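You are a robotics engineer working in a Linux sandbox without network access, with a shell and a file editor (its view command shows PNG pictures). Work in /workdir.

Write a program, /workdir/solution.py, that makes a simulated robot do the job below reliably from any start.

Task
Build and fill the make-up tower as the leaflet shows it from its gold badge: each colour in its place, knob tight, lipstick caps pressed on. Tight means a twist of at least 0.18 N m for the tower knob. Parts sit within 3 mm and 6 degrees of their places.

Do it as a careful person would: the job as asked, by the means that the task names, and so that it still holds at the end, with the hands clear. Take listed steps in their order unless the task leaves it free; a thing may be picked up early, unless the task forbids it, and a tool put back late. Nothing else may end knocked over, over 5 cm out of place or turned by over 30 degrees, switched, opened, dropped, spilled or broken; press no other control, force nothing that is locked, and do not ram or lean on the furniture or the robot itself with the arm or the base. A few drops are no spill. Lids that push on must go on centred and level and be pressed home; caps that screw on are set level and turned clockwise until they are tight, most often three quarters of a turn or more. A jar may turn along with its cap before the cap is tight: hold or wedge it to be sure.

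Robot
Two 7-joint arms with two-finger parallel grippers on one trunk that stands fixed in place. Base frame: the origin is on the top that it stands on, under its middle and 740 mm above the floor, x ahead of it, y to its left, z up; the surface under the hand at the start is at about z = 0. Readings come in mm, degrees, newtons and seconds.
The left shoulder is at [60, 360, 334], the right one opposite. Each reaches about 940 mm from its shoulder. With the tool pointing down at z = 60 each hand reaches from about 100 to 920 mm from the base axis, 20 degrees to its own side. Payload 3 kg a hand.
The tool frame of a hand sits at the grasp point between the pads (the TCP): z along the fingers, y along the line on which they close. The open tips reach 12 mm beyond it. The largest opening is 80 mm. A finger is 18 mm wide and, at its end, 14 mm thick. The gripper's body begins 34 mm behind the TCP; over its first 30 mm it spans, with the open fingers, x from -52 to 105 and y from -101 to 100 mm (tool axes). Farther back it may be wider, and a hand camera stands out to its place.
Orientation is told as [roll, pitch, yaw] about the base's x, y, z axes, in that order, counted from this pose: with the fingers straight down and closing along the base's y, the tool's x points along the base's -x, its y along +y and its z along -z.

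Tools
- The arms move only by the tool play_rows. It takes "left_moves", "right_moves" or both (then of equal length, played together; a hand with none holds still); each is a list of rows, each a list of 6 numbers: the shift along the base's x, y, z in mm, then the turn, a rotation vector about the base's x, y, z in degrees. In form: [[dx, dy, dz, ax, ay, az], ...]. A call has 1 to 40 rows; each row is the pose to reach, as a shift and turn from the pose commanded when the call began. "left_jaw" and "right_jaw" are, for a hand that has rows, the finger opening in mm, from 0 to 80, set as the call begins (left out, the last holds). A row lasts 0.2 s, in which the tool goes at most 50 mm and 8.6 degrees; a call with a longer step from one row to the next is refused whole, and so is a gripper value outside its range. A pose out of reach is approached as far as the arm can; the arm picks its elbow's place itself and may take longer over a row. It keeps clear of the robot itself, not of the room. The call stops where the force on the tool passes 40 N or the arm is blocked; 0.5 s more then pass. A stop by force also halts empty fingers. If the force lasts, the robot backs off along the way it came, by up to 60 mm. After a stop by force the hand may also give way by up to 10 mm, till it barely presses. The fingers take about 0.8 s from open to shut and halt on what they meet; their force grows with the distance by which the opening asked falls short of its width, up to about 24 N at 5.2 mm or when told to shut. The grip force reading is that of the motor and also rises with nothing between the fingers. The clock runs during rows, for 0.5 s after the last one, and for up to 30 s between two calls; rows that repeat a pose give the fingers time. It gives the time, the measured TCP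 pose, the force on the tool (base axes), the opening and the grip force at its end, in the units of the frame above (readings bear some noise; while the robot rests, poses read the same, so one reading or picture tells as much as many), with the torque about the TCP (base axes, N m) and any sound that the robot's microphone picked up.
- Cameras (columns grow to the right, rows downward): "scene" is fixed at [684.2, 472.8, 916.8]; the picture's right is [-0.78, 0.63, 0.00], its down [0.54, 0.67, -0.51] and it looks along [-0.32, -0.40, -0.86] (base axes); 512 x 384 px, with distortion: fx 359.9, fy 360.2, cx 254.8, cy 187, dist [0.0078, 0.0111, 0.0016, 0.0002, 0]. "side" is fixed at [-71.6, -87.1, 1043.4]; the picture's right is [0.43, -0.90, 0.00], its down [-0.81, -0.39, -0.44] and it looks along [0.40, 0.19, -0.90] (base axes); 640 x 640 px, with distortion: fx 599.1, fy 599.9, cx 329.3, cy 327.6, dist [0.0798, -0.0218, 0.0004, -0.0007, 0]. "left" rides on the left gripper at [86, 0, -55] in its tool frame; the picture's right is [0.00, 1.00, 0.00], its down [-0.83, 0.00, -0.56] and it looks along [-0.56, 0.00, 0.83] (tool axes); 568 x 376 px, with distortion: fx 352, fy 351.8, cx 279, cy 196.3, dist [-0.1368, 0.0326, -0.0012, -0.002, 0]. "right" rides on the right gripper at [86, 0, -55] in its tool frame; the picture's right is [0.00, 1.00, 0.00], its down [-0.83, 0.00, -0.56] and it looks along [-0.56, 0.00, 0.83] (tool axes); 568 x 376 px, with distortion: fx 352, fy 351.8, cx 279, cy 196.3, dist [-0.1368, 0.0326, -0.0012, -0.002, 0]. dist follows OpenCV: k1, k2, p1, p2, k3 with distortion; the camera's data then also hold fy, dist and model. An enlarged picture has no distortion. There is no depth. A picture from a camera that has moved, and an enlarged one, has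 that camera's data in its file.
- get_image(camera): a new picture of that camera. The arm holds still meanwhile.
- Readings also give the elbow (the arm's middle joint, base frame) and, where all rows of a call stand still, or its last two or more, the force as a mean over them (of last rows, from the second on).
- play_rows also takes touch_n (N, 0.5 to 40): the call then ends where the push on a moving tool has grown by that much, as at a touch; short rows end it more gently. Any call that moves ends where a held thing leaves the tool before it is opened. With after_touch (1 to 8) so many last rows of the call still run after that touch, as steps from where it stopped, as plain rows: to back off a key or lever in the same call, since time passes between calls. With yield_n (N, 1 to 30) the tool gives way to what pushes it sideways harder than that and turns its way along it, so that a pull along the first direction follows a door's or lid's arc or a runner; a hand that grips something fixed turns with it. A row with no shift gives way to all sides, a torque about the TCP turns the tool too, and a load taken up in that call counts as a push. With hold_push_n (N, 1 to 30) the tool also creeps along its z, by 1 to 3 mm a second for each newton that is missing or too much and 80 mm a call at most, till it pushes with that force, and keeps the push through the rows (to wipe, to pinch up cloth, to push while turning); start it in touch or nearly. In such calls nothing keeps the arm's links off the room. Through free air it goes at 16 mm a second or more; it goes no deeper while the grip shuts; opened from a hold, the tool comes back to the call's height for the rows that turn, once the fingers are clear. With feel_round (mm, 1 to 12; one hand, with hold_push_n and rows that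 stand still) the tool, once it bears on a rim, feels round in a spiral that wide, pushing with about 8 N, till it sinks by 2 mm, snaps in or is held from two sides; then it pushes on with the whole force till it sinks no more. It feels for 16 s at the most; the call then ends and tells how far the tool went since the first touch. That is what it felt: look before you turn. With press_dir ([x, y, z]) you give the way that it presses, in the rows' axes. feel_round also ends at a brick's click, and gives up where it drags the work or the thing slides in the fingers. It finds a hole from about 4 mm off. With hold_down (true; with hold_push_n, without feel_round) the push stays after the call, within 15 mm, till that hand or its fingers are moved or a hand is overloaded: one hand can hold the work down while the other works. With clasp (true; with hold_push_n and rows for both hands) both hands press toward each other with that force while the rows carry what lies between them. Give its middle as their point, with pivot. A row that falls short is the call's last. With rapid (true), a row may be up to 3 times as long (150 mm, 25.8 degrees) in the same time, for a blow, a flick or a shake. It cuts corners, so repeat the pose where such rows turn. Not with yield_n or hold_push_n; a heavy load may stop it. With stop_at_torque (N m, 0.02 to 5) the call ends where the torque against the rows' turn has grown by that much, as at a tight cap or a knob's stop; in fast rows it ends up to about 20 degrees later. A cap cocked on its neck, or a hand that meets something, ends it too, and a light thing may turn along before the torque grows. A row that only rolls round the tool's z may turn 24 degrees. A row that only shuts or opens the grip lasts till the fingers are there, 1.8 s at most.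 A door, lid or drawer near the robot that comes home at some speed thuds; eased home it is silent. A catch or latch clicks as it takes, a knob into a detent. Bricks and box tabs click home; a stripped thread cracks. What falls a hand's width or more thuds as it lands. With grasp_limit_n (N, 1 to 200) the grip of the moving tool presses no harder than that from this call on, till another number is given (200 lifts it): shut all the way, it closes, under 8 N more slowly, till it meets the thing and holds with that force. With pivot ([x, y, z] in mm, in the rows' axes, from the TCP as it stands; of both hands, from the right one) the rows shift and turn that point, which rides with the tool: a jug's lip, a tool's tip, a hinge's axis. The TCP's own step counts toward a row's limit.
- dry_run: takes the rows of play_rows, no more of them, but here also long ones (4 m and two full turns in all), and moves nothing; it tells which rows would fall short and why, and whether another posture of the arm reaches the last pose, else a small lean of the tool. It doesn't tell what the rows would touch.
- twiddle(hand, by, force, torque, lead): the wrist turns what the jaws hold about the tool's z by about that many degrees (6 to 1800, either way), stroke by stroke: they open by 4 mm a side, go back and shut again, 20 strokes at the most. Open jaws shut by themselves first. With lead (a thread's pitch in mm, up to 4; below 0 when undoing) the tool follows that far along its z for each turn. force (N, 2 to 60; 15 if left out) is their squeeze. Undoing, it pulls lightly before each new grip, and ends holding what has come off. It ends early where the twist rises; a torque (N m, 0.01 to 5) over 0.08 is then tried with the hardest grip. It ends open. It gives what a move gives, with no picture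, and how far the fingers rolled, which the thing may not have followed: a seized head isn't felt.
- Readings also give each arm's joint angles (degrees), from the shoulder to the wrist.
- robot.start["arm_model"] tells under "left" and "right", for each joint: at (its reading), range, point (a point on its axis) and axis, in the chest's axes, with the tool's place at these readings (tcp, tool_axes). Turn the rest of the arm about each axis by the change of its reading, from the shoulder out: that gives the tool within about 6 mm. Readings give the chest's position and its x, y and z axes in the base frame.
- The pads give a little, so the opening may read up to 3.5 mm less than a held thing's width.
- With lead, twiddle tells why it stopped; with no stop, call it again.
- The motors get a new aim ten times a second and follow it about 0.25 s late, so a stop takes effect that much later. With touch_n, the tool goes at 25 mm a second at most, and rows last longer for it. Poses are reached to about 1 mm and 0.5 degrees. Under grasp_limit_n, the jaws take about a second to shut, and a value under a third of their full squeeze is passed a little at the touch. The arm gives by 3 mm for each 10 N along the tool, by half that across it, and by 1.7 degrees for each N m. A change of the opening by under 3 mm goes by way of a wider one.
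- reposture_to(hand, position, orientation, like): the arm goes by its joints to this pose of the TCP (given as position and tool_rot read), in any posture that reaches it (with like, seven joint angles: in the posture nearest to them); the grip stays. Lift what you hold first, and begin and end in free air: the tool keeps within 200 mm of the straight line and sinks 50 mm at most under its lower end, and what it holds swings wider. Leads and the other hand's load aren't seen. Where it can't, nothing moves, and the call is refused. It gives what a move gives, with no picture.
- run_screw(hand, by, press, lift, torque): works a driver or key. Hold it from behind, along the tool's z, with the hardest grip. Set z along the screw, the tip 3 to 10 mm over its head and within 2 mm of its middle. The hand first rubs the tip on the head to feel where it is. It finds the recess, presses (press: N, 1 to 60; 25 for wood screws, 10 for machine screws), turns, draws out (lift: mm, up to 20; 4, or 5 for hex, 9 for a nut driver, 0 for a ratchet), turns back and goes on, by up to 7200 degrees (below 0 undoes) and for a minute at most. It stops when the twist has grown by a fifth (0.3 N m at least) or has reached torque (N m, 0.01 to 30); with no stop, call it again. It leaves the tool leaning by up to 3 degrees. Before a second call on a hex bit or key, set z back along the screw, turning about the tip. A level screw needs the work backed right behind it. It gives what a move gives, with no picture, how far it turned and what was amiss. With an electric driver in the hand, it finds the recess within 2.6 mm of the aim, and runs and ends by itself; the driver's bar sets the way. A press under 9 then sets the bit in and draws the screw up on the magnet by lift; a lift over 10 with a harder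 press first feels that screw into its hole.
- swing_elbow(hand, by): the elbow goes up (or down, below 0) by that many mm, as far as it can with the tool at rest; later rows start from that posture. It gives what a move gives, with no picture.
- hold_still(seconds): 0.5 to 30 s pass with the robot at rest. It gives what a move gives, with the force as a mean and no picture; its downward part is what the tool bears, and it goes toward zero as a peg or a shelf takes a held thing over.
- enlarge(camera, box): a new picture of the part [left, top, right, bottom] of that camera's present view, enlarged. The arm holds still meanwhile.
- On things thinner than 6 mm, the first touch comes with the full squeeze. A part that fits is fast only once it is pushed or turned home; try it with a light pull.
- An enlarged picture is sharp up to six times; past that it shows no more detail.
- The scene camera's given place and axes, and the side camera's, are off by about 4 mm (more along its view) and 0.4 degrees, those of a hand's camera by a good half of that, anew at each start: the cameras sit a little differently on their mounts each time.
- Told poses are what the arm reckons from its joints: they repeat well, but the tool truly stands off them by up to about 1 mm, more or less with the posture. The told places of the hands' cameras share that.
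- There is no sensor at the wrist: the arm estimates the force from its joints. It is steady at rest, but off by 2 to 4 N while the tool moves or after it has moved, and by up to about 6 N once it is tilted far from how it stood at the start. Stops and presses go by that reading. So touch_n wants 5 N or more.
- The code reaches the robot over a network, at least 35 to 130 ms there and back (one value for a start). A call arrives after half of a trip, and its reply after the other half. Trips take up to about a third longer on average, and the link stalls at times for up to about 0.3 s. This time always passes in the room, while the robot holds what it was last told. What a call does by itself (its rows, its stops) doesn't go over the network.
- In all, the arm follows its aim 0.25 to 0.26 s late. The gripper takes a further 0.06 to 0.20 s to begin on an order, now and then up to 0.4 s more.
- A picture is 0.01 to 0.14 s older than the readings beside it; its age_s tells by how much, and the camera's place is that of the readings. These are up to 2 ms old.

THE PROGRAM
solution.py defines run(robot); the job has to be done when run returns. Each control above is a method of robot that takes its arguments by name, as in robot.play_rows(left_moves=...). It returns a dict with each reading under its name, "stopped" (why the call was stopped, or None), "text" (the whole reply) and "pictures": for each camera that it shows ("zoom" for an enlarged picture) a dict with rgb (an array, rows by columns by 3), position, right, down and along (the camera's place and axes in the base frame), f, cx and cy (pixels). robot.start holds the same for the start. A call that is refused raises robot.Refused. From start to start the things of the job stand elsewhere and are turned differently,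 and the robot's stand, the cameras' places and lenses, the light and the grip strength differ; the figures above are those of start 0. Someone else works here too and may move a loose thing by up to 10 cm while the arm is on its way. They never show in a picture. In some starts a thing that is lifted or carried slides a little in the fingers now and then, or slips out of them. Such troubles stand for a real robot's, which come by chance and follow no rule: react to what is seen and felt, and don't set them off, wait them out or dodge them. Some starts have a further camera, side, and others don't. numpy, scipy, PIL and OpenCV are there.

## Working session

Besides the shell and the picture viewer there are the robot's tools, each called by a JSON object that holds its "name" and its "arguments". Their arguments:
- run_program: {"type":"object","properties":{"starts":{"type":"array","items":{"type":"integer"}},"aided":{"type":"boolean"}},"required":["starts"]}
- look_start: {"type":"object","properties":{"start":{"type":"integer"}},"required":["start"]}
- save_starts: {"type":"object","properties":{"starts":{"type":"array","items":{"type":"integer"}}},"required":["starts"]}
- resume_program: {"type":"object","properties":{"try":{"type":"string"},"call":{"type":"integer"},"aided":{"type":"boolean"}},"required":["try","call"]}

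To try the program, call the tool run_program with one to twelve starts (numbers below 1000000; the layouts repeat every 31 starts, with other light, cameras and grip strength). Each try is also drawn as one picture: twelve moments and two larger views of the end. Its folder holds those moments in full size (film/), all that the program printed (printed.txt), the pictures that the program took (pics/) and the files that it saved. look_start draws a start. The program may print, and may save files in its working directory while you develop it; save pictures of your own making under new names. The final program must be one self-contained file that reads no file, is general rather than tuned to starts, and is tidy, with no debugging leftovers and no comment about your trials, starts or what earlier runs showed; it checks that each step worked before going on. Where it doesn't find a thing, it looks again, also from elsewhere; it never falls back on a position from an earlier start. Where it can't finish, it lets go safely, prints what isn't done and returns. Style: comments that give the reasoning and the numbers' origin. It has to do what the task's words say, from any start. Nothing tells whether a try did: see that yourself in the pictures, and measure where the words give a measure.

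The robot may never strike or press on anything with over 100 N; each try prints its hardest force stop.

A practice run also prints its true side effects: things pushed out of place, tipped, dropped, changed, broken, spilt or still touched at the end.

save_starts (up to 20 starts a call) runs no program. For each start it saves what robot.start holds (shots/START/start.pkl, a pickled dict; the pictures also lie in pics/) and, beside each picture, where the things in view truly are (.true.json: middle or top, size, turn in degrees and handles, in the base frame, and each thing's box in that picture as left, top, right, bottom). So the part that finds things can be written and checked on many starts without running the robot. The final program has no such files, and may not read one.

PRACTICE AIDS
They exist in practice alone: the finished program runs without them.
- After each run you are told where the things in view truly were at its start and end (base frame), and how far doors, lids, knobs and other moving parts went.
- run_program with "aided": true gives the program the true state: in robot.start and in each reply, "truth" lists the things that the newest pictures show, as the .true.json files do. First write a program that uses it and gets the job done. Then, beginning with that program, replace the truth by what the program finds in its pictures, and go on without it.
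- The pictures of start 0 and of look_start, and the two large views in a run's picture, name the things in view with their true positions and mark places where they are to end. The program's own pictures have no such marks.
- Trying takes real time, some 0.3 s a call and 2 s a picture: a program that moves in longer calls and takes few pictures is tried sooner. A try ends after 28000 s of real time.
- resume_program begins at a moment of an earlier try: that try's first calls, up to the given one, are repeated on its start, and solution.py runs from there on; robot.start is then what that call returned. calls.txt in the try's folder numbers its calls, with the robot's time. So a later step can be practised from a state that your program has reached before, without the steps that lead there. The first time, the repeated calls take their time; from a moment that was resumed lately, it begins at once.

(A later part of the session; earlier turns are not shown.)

```bash
cd /workdir && cat src/e_rig.py
```

```text
# ---------------------------------------------------------------- driving a hand

TRAVEL = 210.0  # the TCP's height on the way: a fin hangs 43 below it, and the full tower is 147 high
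HOVER = 80.0  # this far over a thing the hand camera has it in the middle of its picture
EMPTY = 1.2  # a smaller opening holds nothing: a fin, the thinnest thing, reads 2.4
TABLE = box((-2000, 2000), (-2000, 2000), (-50, 0))


def raised(pose, height=TRAVEL):
    return shift(z=max(0, height - pose[2, 3])) @ pose


def paced(poses, step=45.0, angle=7.5):
    """Rows at an even pace along a string of poses. A row may go 50 mm and turn 8.6 degrees."""
    changes = np.array([difference(a, b) for a, b in zip(poses, poses[1:])])
    lengths = np.maximum(np.linalg.norm(changes[:, :3], axis=1) / step, np.linalg.norm(changes[:, 3:], axis=1) / angle)
    ends = np.cumsum(lengths + 1e-9)
    marks = np.linspace(0, ends[-1], int(ends[-1]) + 2)[1:]
    legs = np.minimum(np.searchsorted(ends, marks), len(ends) - 1)
    return [nudged(poses[k + 1], changes[k] * (mark - ends[k]) / (lengths[k] + 1e-9)) for k, mark in zip(legs, marks)]


def spaced(start, end, step):
    """Even steps from one number to another, both included."""
    return np.linspace(start, end, int(np.ceil(abs(end - start) / step)) + 1)


class Hand:
    """One arm with its gripper, its camera and what it holds."""

    def __init__(self, robot, name):
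        chest = shift(*robot.start["chest position"])
        chest[:3, :3] = np.array(robot.start["chest axes"]).T
        self.robot, self.name, self.arm = robot, name, Arm(robot.start["arm_model"][name], chest)
        self.side = 1 if name == "left" else -1
        self.mount = np.eye(4)  # how the camera sits off its told place
        self.greys, self.offsets = [], []
        self.load = self.held = None  # the thing in the fingers, and its pose in the tool frame
        # High up before its own shoulder, a hand is out of the other one's way.
        self.rest = tool_pose((360, 410 * self.side, 560), 0)
        self.resting = self.bulk(self.arm.posture(self.rest))
        self.clear = tool_pose((400, 120 * self.side, 440), 0)  # far from the walls, the post and the table
        self.trail = []  # the way back from where it went last
        self.aim, self.readings = np.eye(4), 0
        self.read(robot.start)

    def read(self, reply):
        """Takes in the readings. The arm repeats more finely than they tell, so its aim follows their mean."""
        self.pose = shift(*reply[self.name + "_position"])
        self.pose[:3, :3] = Rotation.from_euler("xyz", reply[self.name + "_tool_rot"], degrees=True).as_matrix()
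        self.pose = self.pose @ DOWN
        self.joints = np.array(reply[self.name + "_joint angles"], float)
        self.width = reply[self.name + "_width"]
        self.force, self.torque = (np.array(reply[self.name + key]) for key in ("_force", "_ft_torque"))
        off = difference(self.aim, self.pose)
        lost = reply["stopped"] or np.linalg.norm(off[:3]) > 2.5 or np.linalg.norm(off[3:]) > 1.5
        self.readings = 1 if lost else min(self.readings + 1, 6)
        self.aim = nudged(self.aim, off / self.readings)
        self.heard = reply.get("heard")
        if self.load and self.width < EMPTY:
            dropped, self.load = self.load, None
            dropped.pose = self.pose @ self.held
            note("DROPPED", dropped.kind, dropped.pose, reply["stopped"], self.heard)
            raise Lost(dropped)
        if self.load:
            self.load.pose = self.pose @ self.held

    def rows(self, poses):
        """Past half a turn a rotation vector flips over, but the robot wants it carried on."""
        rows = np.array([difference(self.aim, pose) for pose in poses])
        for before, spin in zip(rows[:, 3:], rows[1:, 3:]):
            spin[:] = min(spin, spin - 360 * unit(spin), key=lambda same: np.linalg.norm(same - before))
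        return rows

    def play(self, poses, jaw=None, **options):
        """Goes through the poses and tells why it stopped, if it did."""
        if jaw is not None:
            options[self.name + "_jaw"] = float(jaw)
        while poses:
            # A call has 40 rows at most, and its rotation vectors have to stay under half a turn.
            turns = np.array([np.linalg.norm(difference(self.aim, pose)[3:]) for pose in poses[:40]])
            count = np.argmax(np.r_[turns, 180] > 160)
            reply = self.robot.play_rows(**{self.name + "_moves": self.rows(poses[:count]).tolist()}, **options)
            self.aim, poses = poses[count - 1], poses[count:]
            self.read(reply)
            if reply["stopped"]:
                return reply["stopped"]
            poses = poses and paced([self.aim, poses[0]], 48, 8.2) + poses[1:]
            options.pop(self.name + "_jaw", None)
        return None

    def press(self, poses, **options):
        """Like play, against something that the arm gives way to: its aim stays where it was sent."""
        stopped = self.play(poses, **options)
        self.aim = self.aim if stopped else poses[-1]
        return stopped

    def line(self, *goals, step=45.0, **options):
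        """Straight from goal to goal."""
        legs = zip([self.aim, *goals], goals)
        return self.play([pose for leg in legs for pose in paced(leg, step)], **options)

    def jaws(self, opening, **options):
        self.play([self.aim], opening, **options)

    def can_follow(self, poses):
        """Whether the robot itself finds all of these poses in reach."""
        rows = self.rows(poses)[::-max(3, len(poses) // 39 + 1)][::-1]
        return "fall short" not in self.robot.dry_run(**{self.name + "_moves": rows.tolist()})["text"]

    def is_at(self, pose, margin):
        return np.abs(difference(self.pose, pose)).max() < margin

    def twisted(self):
        """How far the joints have wandered from the elbow-up posture, which they do over many moves."""
        return np.abs(self.joints - self.arm.posture(self.pose))[:6].max()

    def untwist(self):
        """Goes to the resting pose joint by joint."""
        with suppress(self.robot.Refused):
            reply = self.robot.reposture_to(hand=self.name, position=self.rest[:3, 3].tolist(), orientation=[0, 0, 0],
                                            like=self.arm.posture(self.rest).tolist())
            note("UNTWIST", self.name, self.joints, reply[self.name + "_joint angles"], reply["stopped"])
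            self.aim = self.rest
            self.read(reply)

    def steady_torque(self):
        """The mean of a few readings at rest; a single one is off by about 0.05 N m."""
        torques = []
        for _ in range(4):
            self.read(self.robot.hold_still(seconds=0.5))
            torques.append(self.torque)
        note("torques", np.array(torques)[:, 2])
        return np.mean(torques, 0)

    def bulk(self, joints):
        """The arm as solids, for the other one to keep off."""
        centres, radii = self.arm.balls(joints[None], beads((0, 0, -30), (0, 0, -200), 3, 105))
        return [cylinder(r, z - r, z + r, None, x, y) for (x, y, z), r in zip(centres[0], radii)] + self.arm.foot

    def look(self):
        """A new picture. The colour cast belongs to the camera, the brightness to each picture."""
        data = self.robot.get_image(camera=self.name)["pictures"][self.name]
        grey = table_grey(data["rgb"])
        self.greys.append(grey / grey.mean())
        # The cast is taken from the first pictures, which show mostly table.
        grey = np.median(self.greys[:5], 0) * grey.mean()
        # The camera's told place is steadier than the readings, but stands off them by a fixed shift.
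        tool = camera_pose(data) @ inverse(CAMERA)
        self.offsets.append(self.pose[:3, 3] - tool[:3, 3])
        self.pose = shift(*np.mean(self.offsets, 0)) @ tool
        if self.load:
            self.load.pose = self.pose @ self.held
        half = self.width / 2
        fingers = [solid for side in (-1, 1)
                   for solid in (box((-10.5, 10.5), (side * (half - 1.5), side * (half + 15)), (-7, 11)),
                                 box((-12, 12), (side * (half + 2), side * (half + 28)), (-40, -5)))]
        riders = placed(self.pose, fingers) + (self.load.solids() if self.load else [])
        return Picture(data, grey, self.pose @ CAMERA @ self.mount, riders)

    def calibrate(self, pictures):
        """Finds the camera's true place on its mount from the open fingers, and corrects the pictures.

        The black pads show two sure edges: the tip, and the seam to the white finger. Their places
        are means over many pictures. The unpainted boxes keep all other edges out of the fit.
        """
        pads, fingers = [], []
        for side in (-1, 1):
            inner, groove, seam, outer = side * (self.width / 2 + np.array([0, 3.5, 9.4, 14]))
            pads.append(box((0, 9), (groove, seam), (-3, 9.3), "pad"))
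            fingers += [box((0, 9), (seam, outer), (-3, 9.3), "white"), box((-9, 9.1), (inner, groove), (-3, 9.4)),
                        box((-9, 9.1), (inner, outer), (-9, -3))]
        changes = []
        for picture in pictures:
            tool, bare = picture.camera @ inverse(CAMERA), picture.without(len(picture.riders))
            mount = fit([bare], pads, tool, placed(tool, fingers), (0,) * 6, reaches=(7, 4, 2, 1, 0.7),
                        camera_spread=(2, 2, 3, 0.1, 0.1, 0.15))[1]
            changes.append(difference(np.eye(4), mount))
        self.mount = nudged(np.eye(4), np.median(changes, 0))
        for picture in pictures:
            picture.camera = picture.camera @ self.mount


def camera_at(position, yaw, lean):
    """The tool pose that has the hand camera at this position."""
    return tool_pose(position, yaw, lean) @ shift(*-CAMERA[:3, 3])
```

```bash
cd /workdir && cat src/f_scene.py
```

```text
# ---------------------------------------------------------------- keeping track of the things

class Thing:
    """Something on the table, in a hand, or on another thing: in the fin rack or in the tower."""

    def __init__(self, kind, pose, on=None):
        self.kind, self.pose, self.shape, self.on = kind, pose, SHAPES[kind], on

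    def solids(self):
        return placed(self.pose, self.shape)

    def root(self):
        return self.on.root() if self.on else self


# What to look for, plain things first: each hides its part of the pictures from the later ones.
# `period` is the turn after which it looks the same; `least` lies between the matches of the thing
# itself and those of its look-alikes.
Sought = namedtuple("Sought", "count paint period least")
SOUGHT = {"tray": Sought(1, "white", 90, 0.25), "fin rack": Sought(1, "fin", 180, 0.25),
          "wooden rack": Sought(1, "wood", 180, 0.6), **{colour: Sought(1, colour, 0, 0.4) for colour in POTS[1:]},
          **{colour: Sought(1, colour, 0, 0.12) for colour in LIPSTICKS[::-1]},
          "knob": Sought(1, "gold", 0, 0.3), "cap": Sought(4, "gold", 0, 0.35), "black": Sought(1, "black", 0, 0.5),
          "fin": Sought(4, "fin", 180, 0.25), "base": Sought(1, "white", 90, 0.2)}
IN_RACK = [shift(0, 34 * k, 4) for k in (-1.5, -0.5, 0.5, 1.5)]
FULL_RACK = SHAPES["fin rack"] + [solid for slot in IN_RACK for solid in placed(slot, SHAPES["fin"])]
# Camera position, yaw and lean for the left hand; with their mirror images they cover the table.
VIEWS = [((240, 420, 450), 0, 40), ((440, 350, 480), 0, 34), ((400, 30, 480), 0, 24),
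         ((230, 110, 450), 0, 38), ((250, 170, 430), -10, 62)]
OTHER_VIEWS = [((420, 520, 430), 30, 30), ((480, 200, 430), 0, 10), ((330, 60, 400), -40, 34),
               ((200, 130, 380), 30, 55), ((260, 560, 400), -20, 40)]


def wall(side, width):
    """A wall may stand 125 beyond the table's end; 35 of that are kept spare."""
    return box((-2000, 2000), (side * (width + 90), side * 2000), (0, 2000))


class Scene:
    """The two hands and all that is known to be round them."""

    def __init__(self, robot):
        self.hands = [Hand(robot, name) for name in HANDS]
        self.things, self.base, self.setbacks = [], None, (Trouble, robot.Refused)
        self.walls = [wall(side, NARROWEST) for side in (-1, 1)]
        self.refused, self.blocked = [], []  # hands and poses that didn't work out, or where something was in the way
        self.doubted = []  # things that a closer look didn't bear out

    def all(self, kind):
        return [thing for thing in self.things if thing.kind == kind]

    def others(self, *skipped):
        """The solids that stand on the table."""
        skipped = [*skipped, *[hand.load for hand in self.hands]]
        return [*POST, *[solid for hand in self.hands for solid in hand.arm.foot],
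                *[solid for thing in self.things if thing not in skipped for solid in thing.solids()]]

    def other(self, hand):
        return self.hands[hand is self.hands[0]]

    # ------------------------------------------------------------ moving through free air

    def costs(self, hand, tools, ways, opening, skipped=None):
        """For each tool pose, how awkward it is to come down to it along its way; inf if it can't be done."""
        costs = np.full(len(tools), np.inf)
        stations = np.repeat(tools[:, None], 7, 1)
        stations[..., :3, 3] += np.array([0, 10, 22, 36, 55, HOVER, HOVER])[:, None] * ways[:, None]
        stations[:, -1, 2, 3] = np.maximum(stations[:, -1, 2, 3], TRAVEL)
        balls, solids = hand_balls(opening), [TABLE, *self.walls, *self.others(skipped)]
        centres = balls[:, :3] @ stations[..., :3, :3].swapaxes(-1, -2) + stations[..., None, :3, 3]
        gaps = clearance(centres, balls[:, 3], solids, 12).min(1)
        free = (gaps > 0.5) & (np.linalg.norm(tools[:, :2, 3] - hand.arm.shoulder[:2], axis=1) < 900)
        for other, tool in self.refused + self.blocked:
            free &= (other is not hand) | (np.abs(tools - tool)[:, :3].max(1) > [0.1, 0.1, 0.1, 8]).any(1)
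        if free.any():
            poses = stations[free][:, [0, -2, -1]].reshape(-1, 4, 4)
            joints, reached = hand.arm.solve(poses, hand.arm.seeds(poses), 25)
            centres, radii = hand.arm.balls(joints, balls[balls[:, 3] > 20])
            tall = POST[-1:] + [solid for leaflet in self.all("leaflet") for solid in leaflet.solids()]
            room = np.min([clearance(centres[:, FOREARM:], radii[FOREARM:], self.other(hand).resting, 70) - 20,
                           clearance(centres[:, FOREARM:], radii[FOREARM:], tall, 50),
                           clearance(centres[:, UPPER_ARM:], radii[UPPER_ARM:], self.walls, 70) - 10], 0)
            slack = np.where(reached & (room > 10), hand.arm.slack(joints), -np.inf).reshape(-1, 3).min(1)
            rolled = np.ptp(joints[:, 6].reshape(-1, 3), axis=1) > 90
            swung = np.abs(joints[:, 2]).reshape(-1, 3).max(1)  # the robot may swing its elbow the other way
            costs[free] = (10 / gaps[free] + np.maximum(20 - slack, 0) / 8 + np.where(rolled, np.inf, swung / 20)
                           + np.maximum(40 - room.reshape(-1, 3).min(1), 0) / 15)
        return costs

    def route(self, hand, goal):
        """Rows up, across and down to the goal, if there is a way."""
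        arm, ends = hand.arm, np.array([raised(hand.aim), raised(goal)])
        # Detours lead through the open space before the shoulder, or up and away from the post at either end.
        poses = np.array([*ends, tool_pose((380, 280 * hand.side, 380), 0),
                          *[shift(x, 100 * hand.side, 150) @ pose for pose in ends for x in (0, 80)]])
        (start, end, home, *aside), reached = arm.solve(poses, arm.seeds(poses))
        start[6] += 360 * round((hand.joints[6] - start[6]) / 360)
        vias = [[]] + [[np.r_[q, (start[6] + end[6]) * share / 2 + home[6] * (1 - share)]]
                       for q in (home[:6], (start + end + home)[:6] / 3) for share in (1, 0.5)]
        vias += [[np.r_[home[:6], start[6]], np.r_[home[:6], end[6]]], *np.array(aside)[reached[3:], None]]
        tall = POST + self.other(hand).bulk(self.other(hand).joints)
        solids, balls, links = self.others() + tall, hand_balls(80), len(arm.link_balls)
        step = 28 if hand.load else 45  # what slips out at speed flies far
        up, down, best = paced([hand.aim, ends[0]], step), paced([ends[1], goal], step), (-np.inf, [])
        for via in vias * int(reached[1]):
            # The tool goes as if the joints turned evenly, which keeps them in range.
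            knots = [start, *via, end]
            joints = np.vstack([np.linspace(a, b, 40) for a, b in zip(knots, knots[1:])])
            across = paced([ends[0], *map(raised, arm.tool(joints[1:-1])), ends[1]], step)
            centres, radii = arm.balls(arm.track(hand.joints, up + across)[len(up) - 1:], balls)
            gaps = np.min([clearance(centres[:, links:], radii[links:], solids),
                           clearance(centres[:, FOREARM + 1:links], radii[FOREARM + 1:links], tall),
                           clearance(centres[:, UPPER_ARM:], radii[UPPER_ARM:], self.walls) + 10], 0)
            # The ends may be close to something; the way between them should be no closer.
            spare = gaps.min() - min(25, gaps[0] - 2, gaps[-1] - 2)
            if spare > best[0] and gaps.min() > min(3, gaps[0] - 3):
                best = spare, up + across + down
            if best[0] >= 0:
                break
        return best[1]

    def way_to(self, hand, goal, then=()):
        """The rows to the goal, once the robot has agreed to them and to the further poses."""
        self.park(self.other(hand))
        if not hand.load and hand.twisted() > 75:
            self.park(hand)
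        for first in (True, False):
            rows = self.route(hand, goal)
            if rows and hand.can_follow([*rows, *then]):
                return rows
            # It may still get there from its resting posture. With a load, that long way is the last resort.
            if not first or hand.load and rows or not self.park(hand):
                self.refused.append((hand, [goal, *then][-1]))
                raise OutOfReach(f"the {hand.name} hand has no way there")

    def go(self, hand, goal, then=()):
        rows = self.way_to(hand, goal, then)
        hand.trail = [pose for pose in rows[::-1] if pose[2, 3] > TRAVEL - 1]
        stopped = hand.play(rows, None if hand.load else 80)
        if stopped or not hand.is_at(goal, 6):
            self.blocked.append((hand, [goal, *then][-1]))
            raise Trouble(f"the {hand.name} hand didn't arrive ({stopped})")

    def park(self, hand):
        """Brings a hand to its resting pose and posture, and tells whether it had to move."""
        if hand.is_at(hand.rest, 10) and hand.twisted() < 20:
            return False
        for retrace in (True, False):
            # Where the elbow would swing out to a wall, the hand only gets clear, and goes on joint by joint.
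            if rows := self.route(hand, hand.rest) or self.route(hand, hand.clear):
                hand.play(rows)
                break
            # Out of a corner it gets by the way that it came.
            hand.play(paced([hand.aim, raised(hand.aim), *hand.trail]) if retrace else
                      paced([hand.aim, raised(hand.aim, 320)]))
        hand.trail = []
        if not hand.is_at(hand.rest, 10) or hand.twisted() >= 20:
            hand.untwist()
        return True

    # ------------------------------------------------------------ looking

    def overview(self, hand, views):
        views = np.array([camera_at((x, y * hand.side, z), yaw * hand.side, lean) for (x, y, z), yaw, lean in views])
        pictures = []
        for view in views[np.isfinite(self.costs(hand, views, np.zeros((len(views), 3)), 80))]:
            with suppress(OutOfReach):
                self.go(hand, view)
                pictures.append(hand.look())
        return pictures

    def views_round(self, pose, height, suits=lambda eye: True):
        """Yields pictures of a place from ever new sides, for as long as they are asked for."""
        scales, yaws = np.array(list(itertools.product((1, 1.5), range(0, 360, 30)))).T
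        views = np.array([shift(*pose[:2, 3]) @ turn(z=yaw) @ camera_at((-190 * scale, 0, height * scale), 0, 0)
                          for scale, yaw in zip(scales, yaws)])
        costs = np.array([self.costs(hand, views, np.zeros((len(views), 3)), 80) for hand in self.hands])
        costs[(costs > 4) | [not suits((view @ CAMERA)[:3, 3]) for view in views]] = np.inf
        costs += 6 * scales + [[9 * bool(hand.load)] for hand in self.hands]
        while np.isfinite(costs).any():
            h, k = np.unravel_index(costs.argmin(), costs.shape)
            costs[h, k] = np.inf
            with suppress(OutOfReach):
                self.go(self.hands[h], views[k])
                angles = np.abs((yaws - yaws[k] + 180) % 360 - 180)
                costs += np.where(angles > 0, np.maximum(90 - angles, 0) / 15, np.inf)
                costs[1 - h] += 1
                yield self.hands[h].look()

    def ever_wider(self, pose):
        """Yields sets of pictures: round the place, if one is given, and then of the whole table."""
        if pose is not None:
            yield list(itertools.islice(self.views_round(pose, 320), 3))
        for views in (VIEWS, OTHER_VIEWS):
            yield [picture for hand in self.hands for picture in self.overview(hand, views)]

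    def survey(self):
        """Finds the leaflet and the walls, which are in the arms' way, then the base and all loose things."""
        pictures = []
        for views in (VIEWS, OTHER_VIEWS):
            for hand in self.hands:
                new = self.overview(hand, views)
                if views is VIEWS:
                    hand.calibrate(new)
                pictures += new
            overview = Overview(pictures)
            leaflet = overview.leaflet()
            self.things = [] if leaflet is None else [Thing("leaflet", leaflet)]
            self.walls = [wall(side, overview.width(side)) for side in (-1, 1)]
            # Another wall stands 180 behind the leaflet's foot.
            self.walls += [box((thing.pose[0, 3] + 145, 2000), (-2000, 2000), (0, 2000)) for thing in self.things]
            found = overview.find(SHAPES["base"][:2], "white", [np.eye(4)], self.others(), 3)
            note("base", leaflet, found)
            if self.things and found and found[0][0] > SOUGHT["base"].least:
                self.base = Thing("base", found[0][1])
                self.things.append(self.base)
                self.find_missing(pictures)
                return pictures
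        raise Trouble("the base wasn't found" if self.things else "the leaflet wasn't found")

    def outfit(self, thing):
        """The shape of a thing with its fins or lipsticks, whose colours give sure edges, and all other solids."""
        parts = [thing] + [part for part in self.things if part.on is thing and part.kind in ("fin", *LIPSTICKS)]
        return [solid for part in parts for solid in placed(inverse(thing.pose), part.solids())], self.others(*parts)

    def whole(self, root):
        """The shape of a thing with all that is on it, and all other solids."""
        parts = [thing for thing in self.things if thing.root() is root]
        return [solid for part in parts for solid in placed(inverse(root.pose), part.solids())], self.others(*parts)

    def find_badge(self, earlier):
        """Turns the base's frame to the badge, which is outside the rim in line with a slot. Tells if it was seen."""
        base, pose, pictures, found = self.base, self.base.pose, [], None
        shape, others = self.whole(base)
        patch = np.array([turn(z=angle)[:3, 0] * 88 + [0, 0, z] for angle in range(-7, 8, 2) for z in (8, 12, 16)])
        for picture in self.views_round(base.pose, 225):
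            pictures.append(picture)
            if len(pictures) < 2:
                continue
            pose = fit(pictures, base.shape[:2], base.pose, others, reaches=(8, 4, 2))[0]
            pose = settle(pictures[-3:], shape, [pose @ turn(z=yaw) for yaw in range(-45, 45, 3)], 2, others, 2)
            gold = [[], [], [], []]
            for k, view in itertools.product(range(4), [*earlier, *pictures]):
                points = carried(pose @ turn(z=90 * k), patch)
                shown = view.shows(points, others + placed(pose, shape))
                if unit(view.camera[:3, 3] - points[0]) @ (pose @ turn(z=90 * k))[:3, 0] > 0.2 and shown.mean() > 0.4:
                    gold[k].append(likeness(view.at(view.pixels(points[shown])[None]), "gold").mean())
            # The badge shows as 0.6 or more and the bare rim as next to nothing. A side that no picture
            # shows counts as between them, so that it is taken in the end if the other three are bare.
            scores = [max(side, default=0.3) for side in gold]
            note("badge", pose, scores, match(pictures, shape, pose, others))
            second, best = sorted(scores)[-2:]
            found = pose @ turn(z=90 * np.argmax(scores)) if best > second + 0.2 else None
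            if found is not None and best > 0.5:
                break
        self.move(base, pose if found is None else found)
        return found is not None

    def find_missing(self, pictures, fallen=None):
        """Adds the things that aren't known yet; those of one kind may also have fallen over."""
        overview = Overview(pictures)
        for kind, (count, paint, period, least) in SOUGHT.items():
            if len(self.all(kind)) == count:
                continue
            shape = FULL_RACK if kind == "fin rack" else SHAPES[kind]
            rests = [[turn(z=yaw) for yaw in range(0, period or 1, 4)], *FALLEN.get(kind, []) * (kind == fallen)]
            found = [item for poses in rests
                     for item in overview.find(shape, paint, poses, self.others(), 8 if paint in ("gold", "black") else 4)]
            found = [(score - 0.15 * sum(t.kind == kind and alike(t.pose, pose) for t in self.doubted), pose)
                     for score, pose in found]
            note(kind, sorted(found, key=lambda item: -item[0])[:count + 2 - len(self.all(kind))])
            for score, pose in sorted(found, key=lambda item: -item[0]):
                known, middle = self.all(kind), carried(pose, [[0, 0, 18]])
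                free = clearance(middle, np.zeros(1), [solid for thing in known for solid in thing.solids()]) > 5
                if score > least and len(known) < count and free:
                    self.things.append(Thing(kind, pose))
                    if kind == "fin rack":
                        self.things += [Thing("fin", pose @ slot, self.things[-1]) for slot in IN_RACK]

    def look_for(self, kind, near=None):
        """Looks till one more thing of this kind is known."""
        known = len(self.all(kind))
        for pictures in self.ever_wider(near):
            self.find_missing(pictures, kind)
            for cap in self.all(kind)[known:] if kind == "cap" else ():
                self.find_mouth(cap)
            if len(self.all(kind)) > known:
                return
        raise Trouble(f"the {NAMES.get(kind, kind)} wasn't found")

    def find_mouth(self, cap):
        """Turns a cap's pose end for end, if need be. Its closed end is an even disc, its mouth is streaked."""
        def facing(eye):
            return unit(eye - carried(cap.pose, [0, 0, 18.5])) @ cap.pose[:3, 2]

        for picture in self.views_round(cap.pose, 225, lambda eye: abs(facing(eye)) > 0.5):
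            cap.pose, score = self.locate(cap, [picture], 6)
            closed = facing(picture.camera[:3, 3]) > 0
            points = carried(cap.pose, disc(6.5, 1) + [0, 0, 37 * closed])
            if score > SOUGHT["cap"].least and picture.shows(points, self.others(cap)).all():
                shades = picture.at(picture.pixels(points)[None]).mean(-1)
                note("mouth", cap.pose, closed, shades.std() / shades.mean())
                if closed == (shades.std() > 0.13 * shades.mean()):
                    cap.pose = cap.pose @ on_its_head(37)[0]
                return

    def follow(self, root, pictures):
        """Finds the tower or the fin rack, with all that is on it, up to 100 mm from its place. Tells if it did."""
        (shape, others), pose = self.whole(root), root.pose
        # What shows of it changes on the way, hence the steps.
        for radius, step, yaws in ((115, 5, range(-40, 41, 10)), (30, 3, range(-45, 46, 5))):
            pose = search(pictures, shape, [pose @ turn(z=yaw) for yaw in yaws], disc(radius, step), others, step)
        pose = settle(pictures, shape, [pose], 6, others)
        if root is not self.base:  # the dark rack shows little; its fins are the proof
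            shape, others = shape[1:], others + placed(pose, shape[:1])
        score = match(pictures, shape, pose, others) or 0
        note("again", root.kind, difference(root.pose, pose), score)
        if score > SOUGHT[root.kind].least:
            self.move(root, pose)
        return score > SOUGHT[root.kind].least

    def find_again(self, lost):
        """Finds a thing that isn't where it was, by itself or with what it is on."""
        root = lost.root()
        if root is self.base or root is not lost:
            for pictures in self.ever_wider(root.pose):
                if self.follow(root, pictures := nearest(pictures, root.pose, 3)) or root is not self.base:
                    break
            else:
                raise Trouble("the tower wasn't found again")
            if root is self.base:
                self.find_badge(pictures)
            sought = SOUGHT[lost.kind]
            score = match(pictures, lost.shape, lost.pose, self.others(lost), sought.paint) or 0
            note("still there", lost.kind, score)
            if lost is root or any(thing.on is lost for thing in self.things) or score > sought.least:
                return
        self.things.remove(lost)
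        self.doubted.append(lost)
        self.look_for(lost.kind, lost.pose)

    def locate(self, thing, pictures, radius, rise=0.6, whole=False):
        """The thing's pose near the known one, and how well the newest picture shows it there."""
        shape, others = self.whole(thing) if whole else self.outfit(thing)
        yaws = (0, -5, 5, -10, 10) if radius > 5 and (SOUGHT[thing.kind].period or lies(thing.pose)) else (0,)
        poses = [nudged(thing.pose, np.r_[np.zeros(5), yaw]) for yaw in yaws]
        # The arm's own error in height, up to 1 mm, would shift what it sees aslant; so the height is fitted too.
        pose = settle(pictures, shape, poses, radius, others, 1.5, (10, 10, rise, 0, 0, 5))
        score = match(pictures[-1:], shape, pose, others, SOUGHT[thing.kind].paint) or 0
        note("locate" if rise < 1 else "sits", thing.kind, difference(thing.pose, pose), score)
        pose[2, 3] = thing.pose[2, 3]
        return pose, score

    def confirm(self, thing, pictures, radius):
        """Brings the pose of a thing, or of the tower that it is part of, up to date."""
        in_tower = thing.root() is self.base
        if in_tower and radius > 5:  # a white part by itself may also match when it is turned
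            self.move(self.base, self.locate(self.base, pictures, radius, whole=True)[0])
        pose, score = self.locate(thing, pictures, 1 if in_tower else radius)
        self.move(thing, pose)
        least = SOUGHT[thing.kind].least
        if in_tower:
            # Even in the hand's shade the tower matches by 0.19, and at a wrong place by 0.11 at the most.
            shape, others = self.whole(self.base)
            score, least = match(pictures[-1:], shape, self.base.pose, others) or 0, 0.14
            note("tower", score)
        if score < least:
            raise Lost(thing)

    def move(self, thing, pose):
        """A fin has play in the rack; all else moves with what it is on, and what is on it."""
        change = pose @ inverse(thing.pose)
        for part in [thing] if thing.kind == "fin" else [t for t in self.things if t.root() is thing.root()]:
            part.pose = change @ part.pose
```

```bash
cd /workdir && wc src/*.py && sed -n 1,330p src/g_job.py
```

```text
   184    842   6545 src/a_base.py
    48    373   2847 src/b_parts.py
   415   3051  23684 src/c_vision.py
   146   1099   8124 src/d_arm.py
   188   1178   9844 src/e_rig.py
   376   2751  22342 src/f_scene.py
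   514   3466  27908 src/g_job.py
  1871  12760 101294 total


# ---------------------------------------------------------------- building the tower

# The leaflet's steps in their order. Angles count anticlockwise from the badge, as seen from above.
Seat = namedtuple("Seat", "kind anchor offset")
THREAD = 5.0  # so far over the tray the knob rests on its stud before it is turned
STEPS = [*[Seat("fin", "base", turn(z=angle) @ shift(FIN_MIDDLE, 0, FLOOR)) for angle in (0, 90, 180, 270)],
         *[Seat(colour, "base", turn(z=angle) @ shift(RING, 0, FLOOR))
           for colour, angle in zip(POTS, (45, 225, 135, 315))],
         Seat("tray", "base", shift(z=DECK)), Seat("knob", "tray", shift(z=6 + THREAD)),
         *[Seat(colour, "tray", turn(z=angle) @ shift(SOCKET, 0, 6))
           for colour, angle in zip(LIPSTICKS, (90, 180, 270, 0))],
         *[Seat("cap", "tray", turn(z=angle) @ shift(SOCKET, 0, 6 + 34)) for angle in (90, 180, 270, 0)]]


def grip(height, lean, x=0.0, yaw=0.0):
    """The tool pose that has the middle of the pads at this height of a thing."""
    return tool_pose((x, 0, height), yaw, lean) @ shift(z=-PAD)


def round_grips(standing, lying, length=None, leans=()):
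    """The grips on a round thing, at these heights, when it stands, lies or is on its head.

    A slanted grip turns a fallen thing up. Near the table the hand may lean by 35 degrees toward its camera
    and by 60 away from it. An upright grip, also one from end to end, gets a thing out of a tight spot.
    """
    def shallow(height, leans):
        return [grip(height, lean, 3.5 * np.sign(lean)) for lean in leans]

    by_ends = [shift(z=length / 2) @ turn(x=side) @ grip(3.5, 0) for side in (90, -90)] if length else []
    return ([grip(standing, lean) for lean in (*LEANS, *leans)],
            [*shallow(lying, (56, 62, 70, -35, -45, -55)), *shallow(lying - 8, (90, -90)), *shallow(8, (90, -90)),
             *by_ends],
            shallow(7, (146, -122)) if length else [])


def by_edges(height, yaw, lean):
    """A grip on a fin that lies flat, with the lower edges of the fingertips just off the table."""
    return (shift(z=height) @ turn(x=-90) @ tool_pose((0, 0, -0.9), yaw, lean) @ shift(9 * np.sign(lean), 0, -12))


def turns(count):
    return np.array([turn(z=360 * k / count) for k in range(count)])


SLIDE = 18.0  # a thing that slides further than this is out of the pads
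LEANS = (0, 15, -15, 30, -30, 45, -45, 60)
FLAT_GRIPS = [*[by_edges(46, -90 * np.sign(lean), lean) for lean in (45, -18, -24, -30)],
              by_edges(27.5, 90, 0), by_edges(27.5, 0, 0)]
# The grips on a thing for each way to rest, its widths between the pads along its axes, the turns that leave
# it the same, how far over its seat it first meets the tower, and below which height it is past every rim.
# A part that has slid down in the fingers stops that much higher.
Handling = namedtuple("Handling", "grips widths places entry inside")
HANDLING = {
    "fin": Handling(([grip(40, lean, 0, yaw) for yaw in (0, 90) for lean in LEANS], FLAT_GRIPS, []), (68, 3, 55),
                    np.r_[turns(2), turns(2) @ on_its_head(55)[0]], 54, SLIDE),
    # Held by a socket and sticking out sideways, the tray leaves half of the camera's view free.
    "tray": Handling(([grip(16 + 0.1 * abs(lean), lean, SOCKET, yaw) for lean in LEANS for yaw in (90, 270)], [], []),
                     (27.8, 27.8), turns(4), 20, 16),
    "knob": Handling(round_grips(27, 27, 36), (26, 26, 36), turns(24), 10, 3),
    "cap": Handling(round_grips(23, 25, 37), (20.6, 20.6, 37), turns(24), 30, 14),
    **{colour: Handling(round_grips(29, 27, 33, (22, -22)), (39.2, 39.2, 33), turns(24), 5, SLIDE) for colour in POTS},
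    **{colour: Handling(round_grips(27, 29), (20, 20), turns(24), 16, 12) for colour in LIPSTICKS},
}


def width_in(kind, held_by):
    """The width of a thing between the pads. The tower's post is held over its corners."""
    return 36.8 if kind == "base" else HANDLING[kind].widths[np.abs(held_by[:3, 1]).argmax()]


# The tower is moved by its post, gripped between the fins: just off the table, or over all that stands on it.
POST_GRIPS = np.array([grip(60, lean, 0, yaw) for lean in (0, 15, -15, 30) for yaw in (45, 135, 225, 315)])
SKIM, OVER_ALL = 8.0, 72.0
MIDDLE = np.array([390.0, 0.0])  # of the space that both hands reach well

# One way to be at a thing: `place` is the turn of the thing that the grip counts from, `way` the way out.
Visit = namedtuple("Visit", "cost hand grip way opening place")
Plan = namedtuple("Plan", "cost thing start end")
UP = np.array([0.0, 0.0, 1.0])
TOUCH = 7.0  # N; the force reading wanders by up to 4 N while the arm moves
HOME = 2.5  # a part that is felt within this height of its place is in it
TIGHT = 0.18  # N m


class Job(Scene):

    # ------------------------------------------------------------ choosing grips

    def visits(self, hand, thing, pose, grips, picking):
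        """For each grip, the best way to be at the thing, which has this pose, or None."""
        places = HANDLING[thing.kind].places
        best = []
        for held_by in grips:
            tools, found = pose @ places @ held_by, None
            for margin, slanted in ((14, False), (14, True), (8, False), (8, True)) if picking else ((4, False),):
                ways = -tools[:, :3, 2] if slanted else np.tile(UP, (len(tools), 1))
                # From straight above, a steeply leaning hand would have the thing behind its own fingers.
                sensible = ways[:, 2] < 0.99 if slanted else tools[:, 2, 0] < 0.6 + (not picking)
                sensible &= (ways[:, 2] > 0.45) & (tools[:, 2, 2] < -0.2) & (np.abs(tools[:, 2, 1]) < 0.1)
                if not sensible.any() or found and found.cost < 3:
                    continue
                opening, costs = min(width_in(thing.kind, held_by) + margin, 80), np.full(len(tools), np.inf)
                costs[sensible] = self.costs(hand, tools[sensible], ways[sensible], opening, thing)
                costs += 0.3 * slanted + picking * (14 - margin) / 6
                costs += Rotation.from_matrix(tools[:, :3, :3] @ DOWN[:3, :3]).magnitude() / 9
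                if (cost := costs.min()) < (found.cost if found else np.inf):
                    found = Visit(cost, hand, held_by, ways[costs.argmin()], opening, places[costs.argmin()])
            best.append(found)
        return best

    def visit_with_load(self, hand, pose):
        return self.visits(hand, hand.load, pose, [inverse(hand.held)], False)[0]

    def plan(self, things, place):
        """The best way to take one of the things to the place in one grip, or None."""
        plans = []
        for hand, thing in itertools.product(self.hands, things):
            grips = HANDLING[thing.kind].grips[round(slant(thing.pose) / 90)]
            ends = [end for end in self.visits(hand, thing, place, grips, False) if end]
            for start, end in zip(self.visits(hand, thing, thing.pose, [end.grip for end in ends], True), ends):
                if start:
                    plans.append(Plan(start.cost + end.cost + slant(start.grip @ DOWN) / 15, thing, start, end))
        return min(plans, key=lambda plan: plan.cost, default=None)

    def spots(self, thing):
        """Free places to put a thing: standing, and lying in four directions. Both hands reach the middle."""
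        points = np.array([(x, y, 10) for x in range(200, 560, 20) for y in range(-400, 401, 20)], float)
        room, poses = clearance(points[:, None], np.zeros(1), self.others(thing), 150), []
        for k in np.argsort(np.linalg.norm(points[:, :2] - MIDDLE, axis=1) / 8 - room):
            if room[k] > 70 and len(poses) < 8 and all(apart(pose, shift(*points[k])) > 110 for pose in poses):
                poses.append(shift(*points[k, :2]))
        sides = FALLEN.get(thing.kind, [[]])[0][::11][:4] if self.has_fallen(thing) else []
        lying = [pose @ side for pose in poses[:4] for side in sides]
        if thing.kind == "fin":
            poses = [pose @ turn(z=90 * k) for pose in poses[:4] for k in (0, 1)]
        return poses + lying

    def has_fallen(self, thing):
        """Whether a thing lies or is on its head, or was so when the hand took it."""
        held = [hand.held for hand in self.hands if hand.load is thing]
        return slant(held[0] @ DOWN) > 33 if held else slant(thing.pose) > 45

    def stops(self, thing, place):
        """Yields spots from which a thing can be taken to the place, and then those that lead to such a spot."""
        spots, near, far = self.spots(thing), [], []
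        for spot in spots:
            if self.plan([Thing(thing.kind, spot)], place):
                near.append(spot)
                yield spot
            else:
                far.append(spot)
        yield from (spot for spot in far if lies(spot) and any(self.plan([Thing(thing.kind, spot)], goal) for goal in near[:4]))

    # ------------------------------------------------------------ taking, holding and letting go

    def fetch(self, seat):
        """Picks up a thing for the seat, or else one that is in its way, and tells with which hand."""
        def place():
            return anchor.pose @ seat.offset

        def directly():
            # Under the tray the post can't be gripped, so by then the knob has to be in a hand's reach.
            return (seat.kind != "tray" or self.stroke()) and self.plan(things, place())

        def by_a_spot():
            return next(filter(None, (self.plan(things, spot) for spot in self.stops(things[0], place()))), None)

        def by_clearing():
            gaps = {thing: apart(thing.pose, things[0].pose) for thing in self.things
                    if thing.kind in HANDLING and not thing.on and thing not in things}
            return next(filter(None, (self.plan([thing], spot) for thing in sorted(gaps, key=gaps.get) if gaps[thing] < 130
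                                      for spot in self.spots(thing) if apart(spot, things[0].pose) > 130)), None)

        anchor, = self.all(seat.anchor)
        while not (things := [thing for thing in self.all(seat.kind) if thing.root() is not self.base]):
            self.look_for(seat.kind)
        things = [thing for thing in things if apart(thing.pose, place()) < 15] or things  # that one is in the way
        for planner, lift in ((directly, SKIM), (by_a_spot, SKIM), (directly, OVER_ALL), (by_a_spot, OVER_ALL),
                              (by_clearing, 0)):
            if plan := planner() or lift and anchor is self.base and self.move_tower(planner, lift) and planner():
                break
        else:
            self.refused.clear()
            raise Lost(things[0], "can't be gripped")  # what seems out of reach may be a look-alike
        _, thing, start, end = plan
        note("plan", planner.__name__, seat.kind, start.hand.name, thing.pose, slant(start.grip @ DOWN), start.cost, end.cost, start.opening, start.way)
        if planner is directly:
            tool = place() @ end.place @ end.grip
            self.way_to(end.hand, shift(z=HOVER) @ tool, [tool])
        hand = start.hand
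        self.grasp(thing, start)
        # The pads have put it in their middle.
        held = inverse(hand.aim) @ thing.pose @ start.place
        held[1, 3] -= (held @ start.grip)[1, 3]
        hand.load, hand.held, thing.on = thing, held, None
        hand.line(shift(*HOVER * start.way) @ hand.aim, step=20)
        return hand

    def grasp(self, thing, visit):
        """Comes down to the thing with two more looks at it, and shuts the fingers on it."""
        hand, width = visit.hand, width_in(thing.kind, visit.grip)

        def tool(height=0.0):
            return shift(*height * visit.way) @ thing.pose @ visit.place @ visit.grip

        # A fin shows little edge-on, so the first look at it is from beside.
        self.go(hand, tool(HOVER) @ shift(y=35 * (width < 5)), [tool(HOVER / 2), tool()])
        pictures = [hand.look()]
        self.confirm(thing, pictures, 12)
        hand.line(tool(52), jaw=visit.opening)
        pictures.append(hand.look())
        self.confirm(thing, pictures, 2)
        touched = hand.line(tool(), step=5, touch_n=TOUCH + 1)
        if not touched:
            hand.jaws(0, grasp_limit_n=200)
        note("grasp", touched, hand.width, difference(tool(), hand.pose), hand.force)
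        # The pads give, so that the opening reads up to 3.5 less than the width.
        if touched or not max(EMPTY, width - 3.5) < hand.width < width + 1.5:
            self.refused.append((hand, tool()))  # if it is there after all, another grip may do better
            hand.jaws(visit.opening)
            hand.line(tool(HOVER), step=15)
            raise Lost(thing)

    def release(self, hand, opening):
        thing, hand.load = hand.load, None
        hand.jaws(opening)
        hand.line(shift(z=HOVER) @ hand.aim, step=15)
        return thing

    def set_aside(self, hand, place=None):
        """Puts the load on the table, at a spot from where it can be taken to the place anew."""
        for pose in itertools.chain(() if place is None else self.stops(hand.load, place), self.spots(hand.load)):
            if visit := self.visit_with_load(hand, pose):
                break
        else:
            raise Trouble("there is no room to put it down")
        pose = pose @ visit.place
        self.go(hand, shift(z=HOVER) @ pose @ visit.grip, [pose @ visit.grip])
        hand.line(shift(z=30) @ pose @ visit.grip)
        hand.line(shift(z=-3) @ pose @ visit.grip, step=3, touch_n=TOUCH)
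        note("aside", difference(pose @ visit.grip, hand.pose))
        hand.jaws(0, grasp_limit_n=2)  # in a light grip it settles on the table before it is on its own
        self.release(hand, min(visit.opening + 8, 80)).pose = pose

    def better_place(self, lift):
        """The shift that brings the tower nearest to the middle, when it is carried at this height; or None."""
        start, others = self.base.pose[:3, 3] + 10 * UP, self.whole(self.base)[1]
        shifts = disc(160, 10) if lift == SKIM else disc(700, 20)
        ways = start + shifts[:, None] * np.linspace(0, 1, 15)[:, None]
        # The rim should keep 25 from all things that it doesn't pass over, or as much as it has now.
        room = clearance(ways[:, :, None], np.zeros(1), [solid for solid in others if top(solid) > lift], 112)
        free, spots = room.min(1) >= room[0, 0] - 1, ways[:, -1]
        if lift > SKIM:
            free &= clearance(spots[:, None], np.zeros(1), others, 112) > 100
            free &= (np.abs(spots[:, :2] - MIDDLE) < (140, 350)).all(1)
        costs = np.linalg.norm(spots[:, :2] - MIDDLE, axis=1).clip(60) + np.linalg.norm(shifts, axis=1) / 3
        return shifts[free][costs[free].argmin()] if free.any() else None

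    def move_tower(self, serves, lift):
        """Takes the tower by its post to a better place and turns it, if `serves` then finds a plan."""
        base, start, options = self.base, self.base.pose, []
        if (way := self.better_place(lift)) is None:
            return False
        for angle in (0, 45, -45, 90, -90, 135, -135):
            path = [shift(z=lift) @ nudged(start, share * np.r_[way, 0, 0, angle]) for share in np.linspace(0, 1, 5)]
            path = np.array([start, *path, shift(z=-lift) @ path[-1]])
            costs = np.zeros((2, len(POST_GRIPS)))
            for pose in path:
                self.move(base, pose)
                costs += [self.costs(hand, pose @ POST_GRIPS, np.tile(UP, (len(POST_GRIPS), 1)), 44, base)
                          for hand in self.hands]
            plan = np.isfinite(costs).any() and serves()
            self.move(base, start)
            for (h, k), cost in np.ndenumerate(costs):
                arm, tools = self.hands[h].arm, path @ POST_GRIPS[k]
                if plan and cost < np.inf and np.abs(np.diff(arm.solve(tools, arm.seeds(tools))[0][:, 6])).max() < 90:
                    cost = cost / len(path) + plan.cost + abs(angle) / 60 + slant(POST_GRIPS[k] @ DOWN) / 15
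                    options.append((cost, self.hands[h], POST_GRIPS[k], tools))
        if not options:
            return False
        cost, hand, held_by, tools = min(options, key=lambda option: option[0])
        note("TOWER", hand.name, cost, lift, start, tools[-1] @ inverse(held_by), slant(held_by @ DOWN))
        self.way_to(hand, shift(z=HOVER) @ tools[0], paced(tools))
        self.grasp(base, Visit(cost, hand, held_by, UP, 46, np.eye(4)))
        stopped = hand.line(shift(z=lift) @ hand.aim, *tools[2:-1], step=15)
        self.move(base, shift(z=-lift) @ hand.aim @ inverse(held_by))
        hand.line(shift(z=-1) @ base.pose @ held_by, step=3, touch_n=TOUCH + 3)
        self.release(hand, 46)
        note("moved", stopped, base.pose)
        self.confirm(base, [hand.look()], 12)
        return True

    def orient(self, pictures):
        """Tells whether the badge is found. It may face where no camera gets to, so if not, the base is turned."""
        def turned():
            return abs(difference(before, self.base.pose)[5]) > 80 and Plan(0, self.base, None, None)

        if self.find_badge(pictures):
            return True
        before = self.base.pose
        pictures.clear()
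        if not self.move_tower(turned, SKIM) and not self.move_tower(turned, OVER_ALL):
            raise Trouble("the badge wasn't found")
        return False

    # ------------------------------------------------------------ fitting

    def insert(self, hand, anchor, offset, visit):
        """Lowers the load into its seat. Tells how high over it the hand stopped, or None if it didn't go in."""
        kind, handling = hand.load.kind, HANDLING[hand.load.kind]

        def tool(height, out=0.0):
            return anchor.pose @ offset @ shift(out, 0, height) @ visit.place @ inverse(hand.held)

        # A fin has 1 mm to spare at each end. It passes the post's top a little outward, and then leans
        # on the post to pass the rim, which it meets 12 over its seat.
        stages = [(57, 2.5), (34, 2.5), (31, -1), (8, -0.7)] if kind == "fin" else [(handling.entry + 3, 0)]
        self.go(hand, tool(handling.entry + 50), [tool(0)])
        pictures = [hand.look()]
        self.confirm(anchor, pictures, 12)
        hand.line(tool(handling.entry + 22, stages[0][1]))
        pictures.append(hand.look())
        self.confirm(anchor, pictures, 2)
        touched = hand.line(*[tool(*stage) for stage in stages], tool(-2.5), step=3, touch_n=TOUCH)
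        note("down", bool(touched), difference(tool(0), hand.pose), hand.force, hand.heard)
        if (height := hand.pose[2, 3] - tool(0)[2, 3]) < handling.inside:
            return height
        hand.line(shift(z=handling.entry + 25) @ hand.aim, step=8)
```

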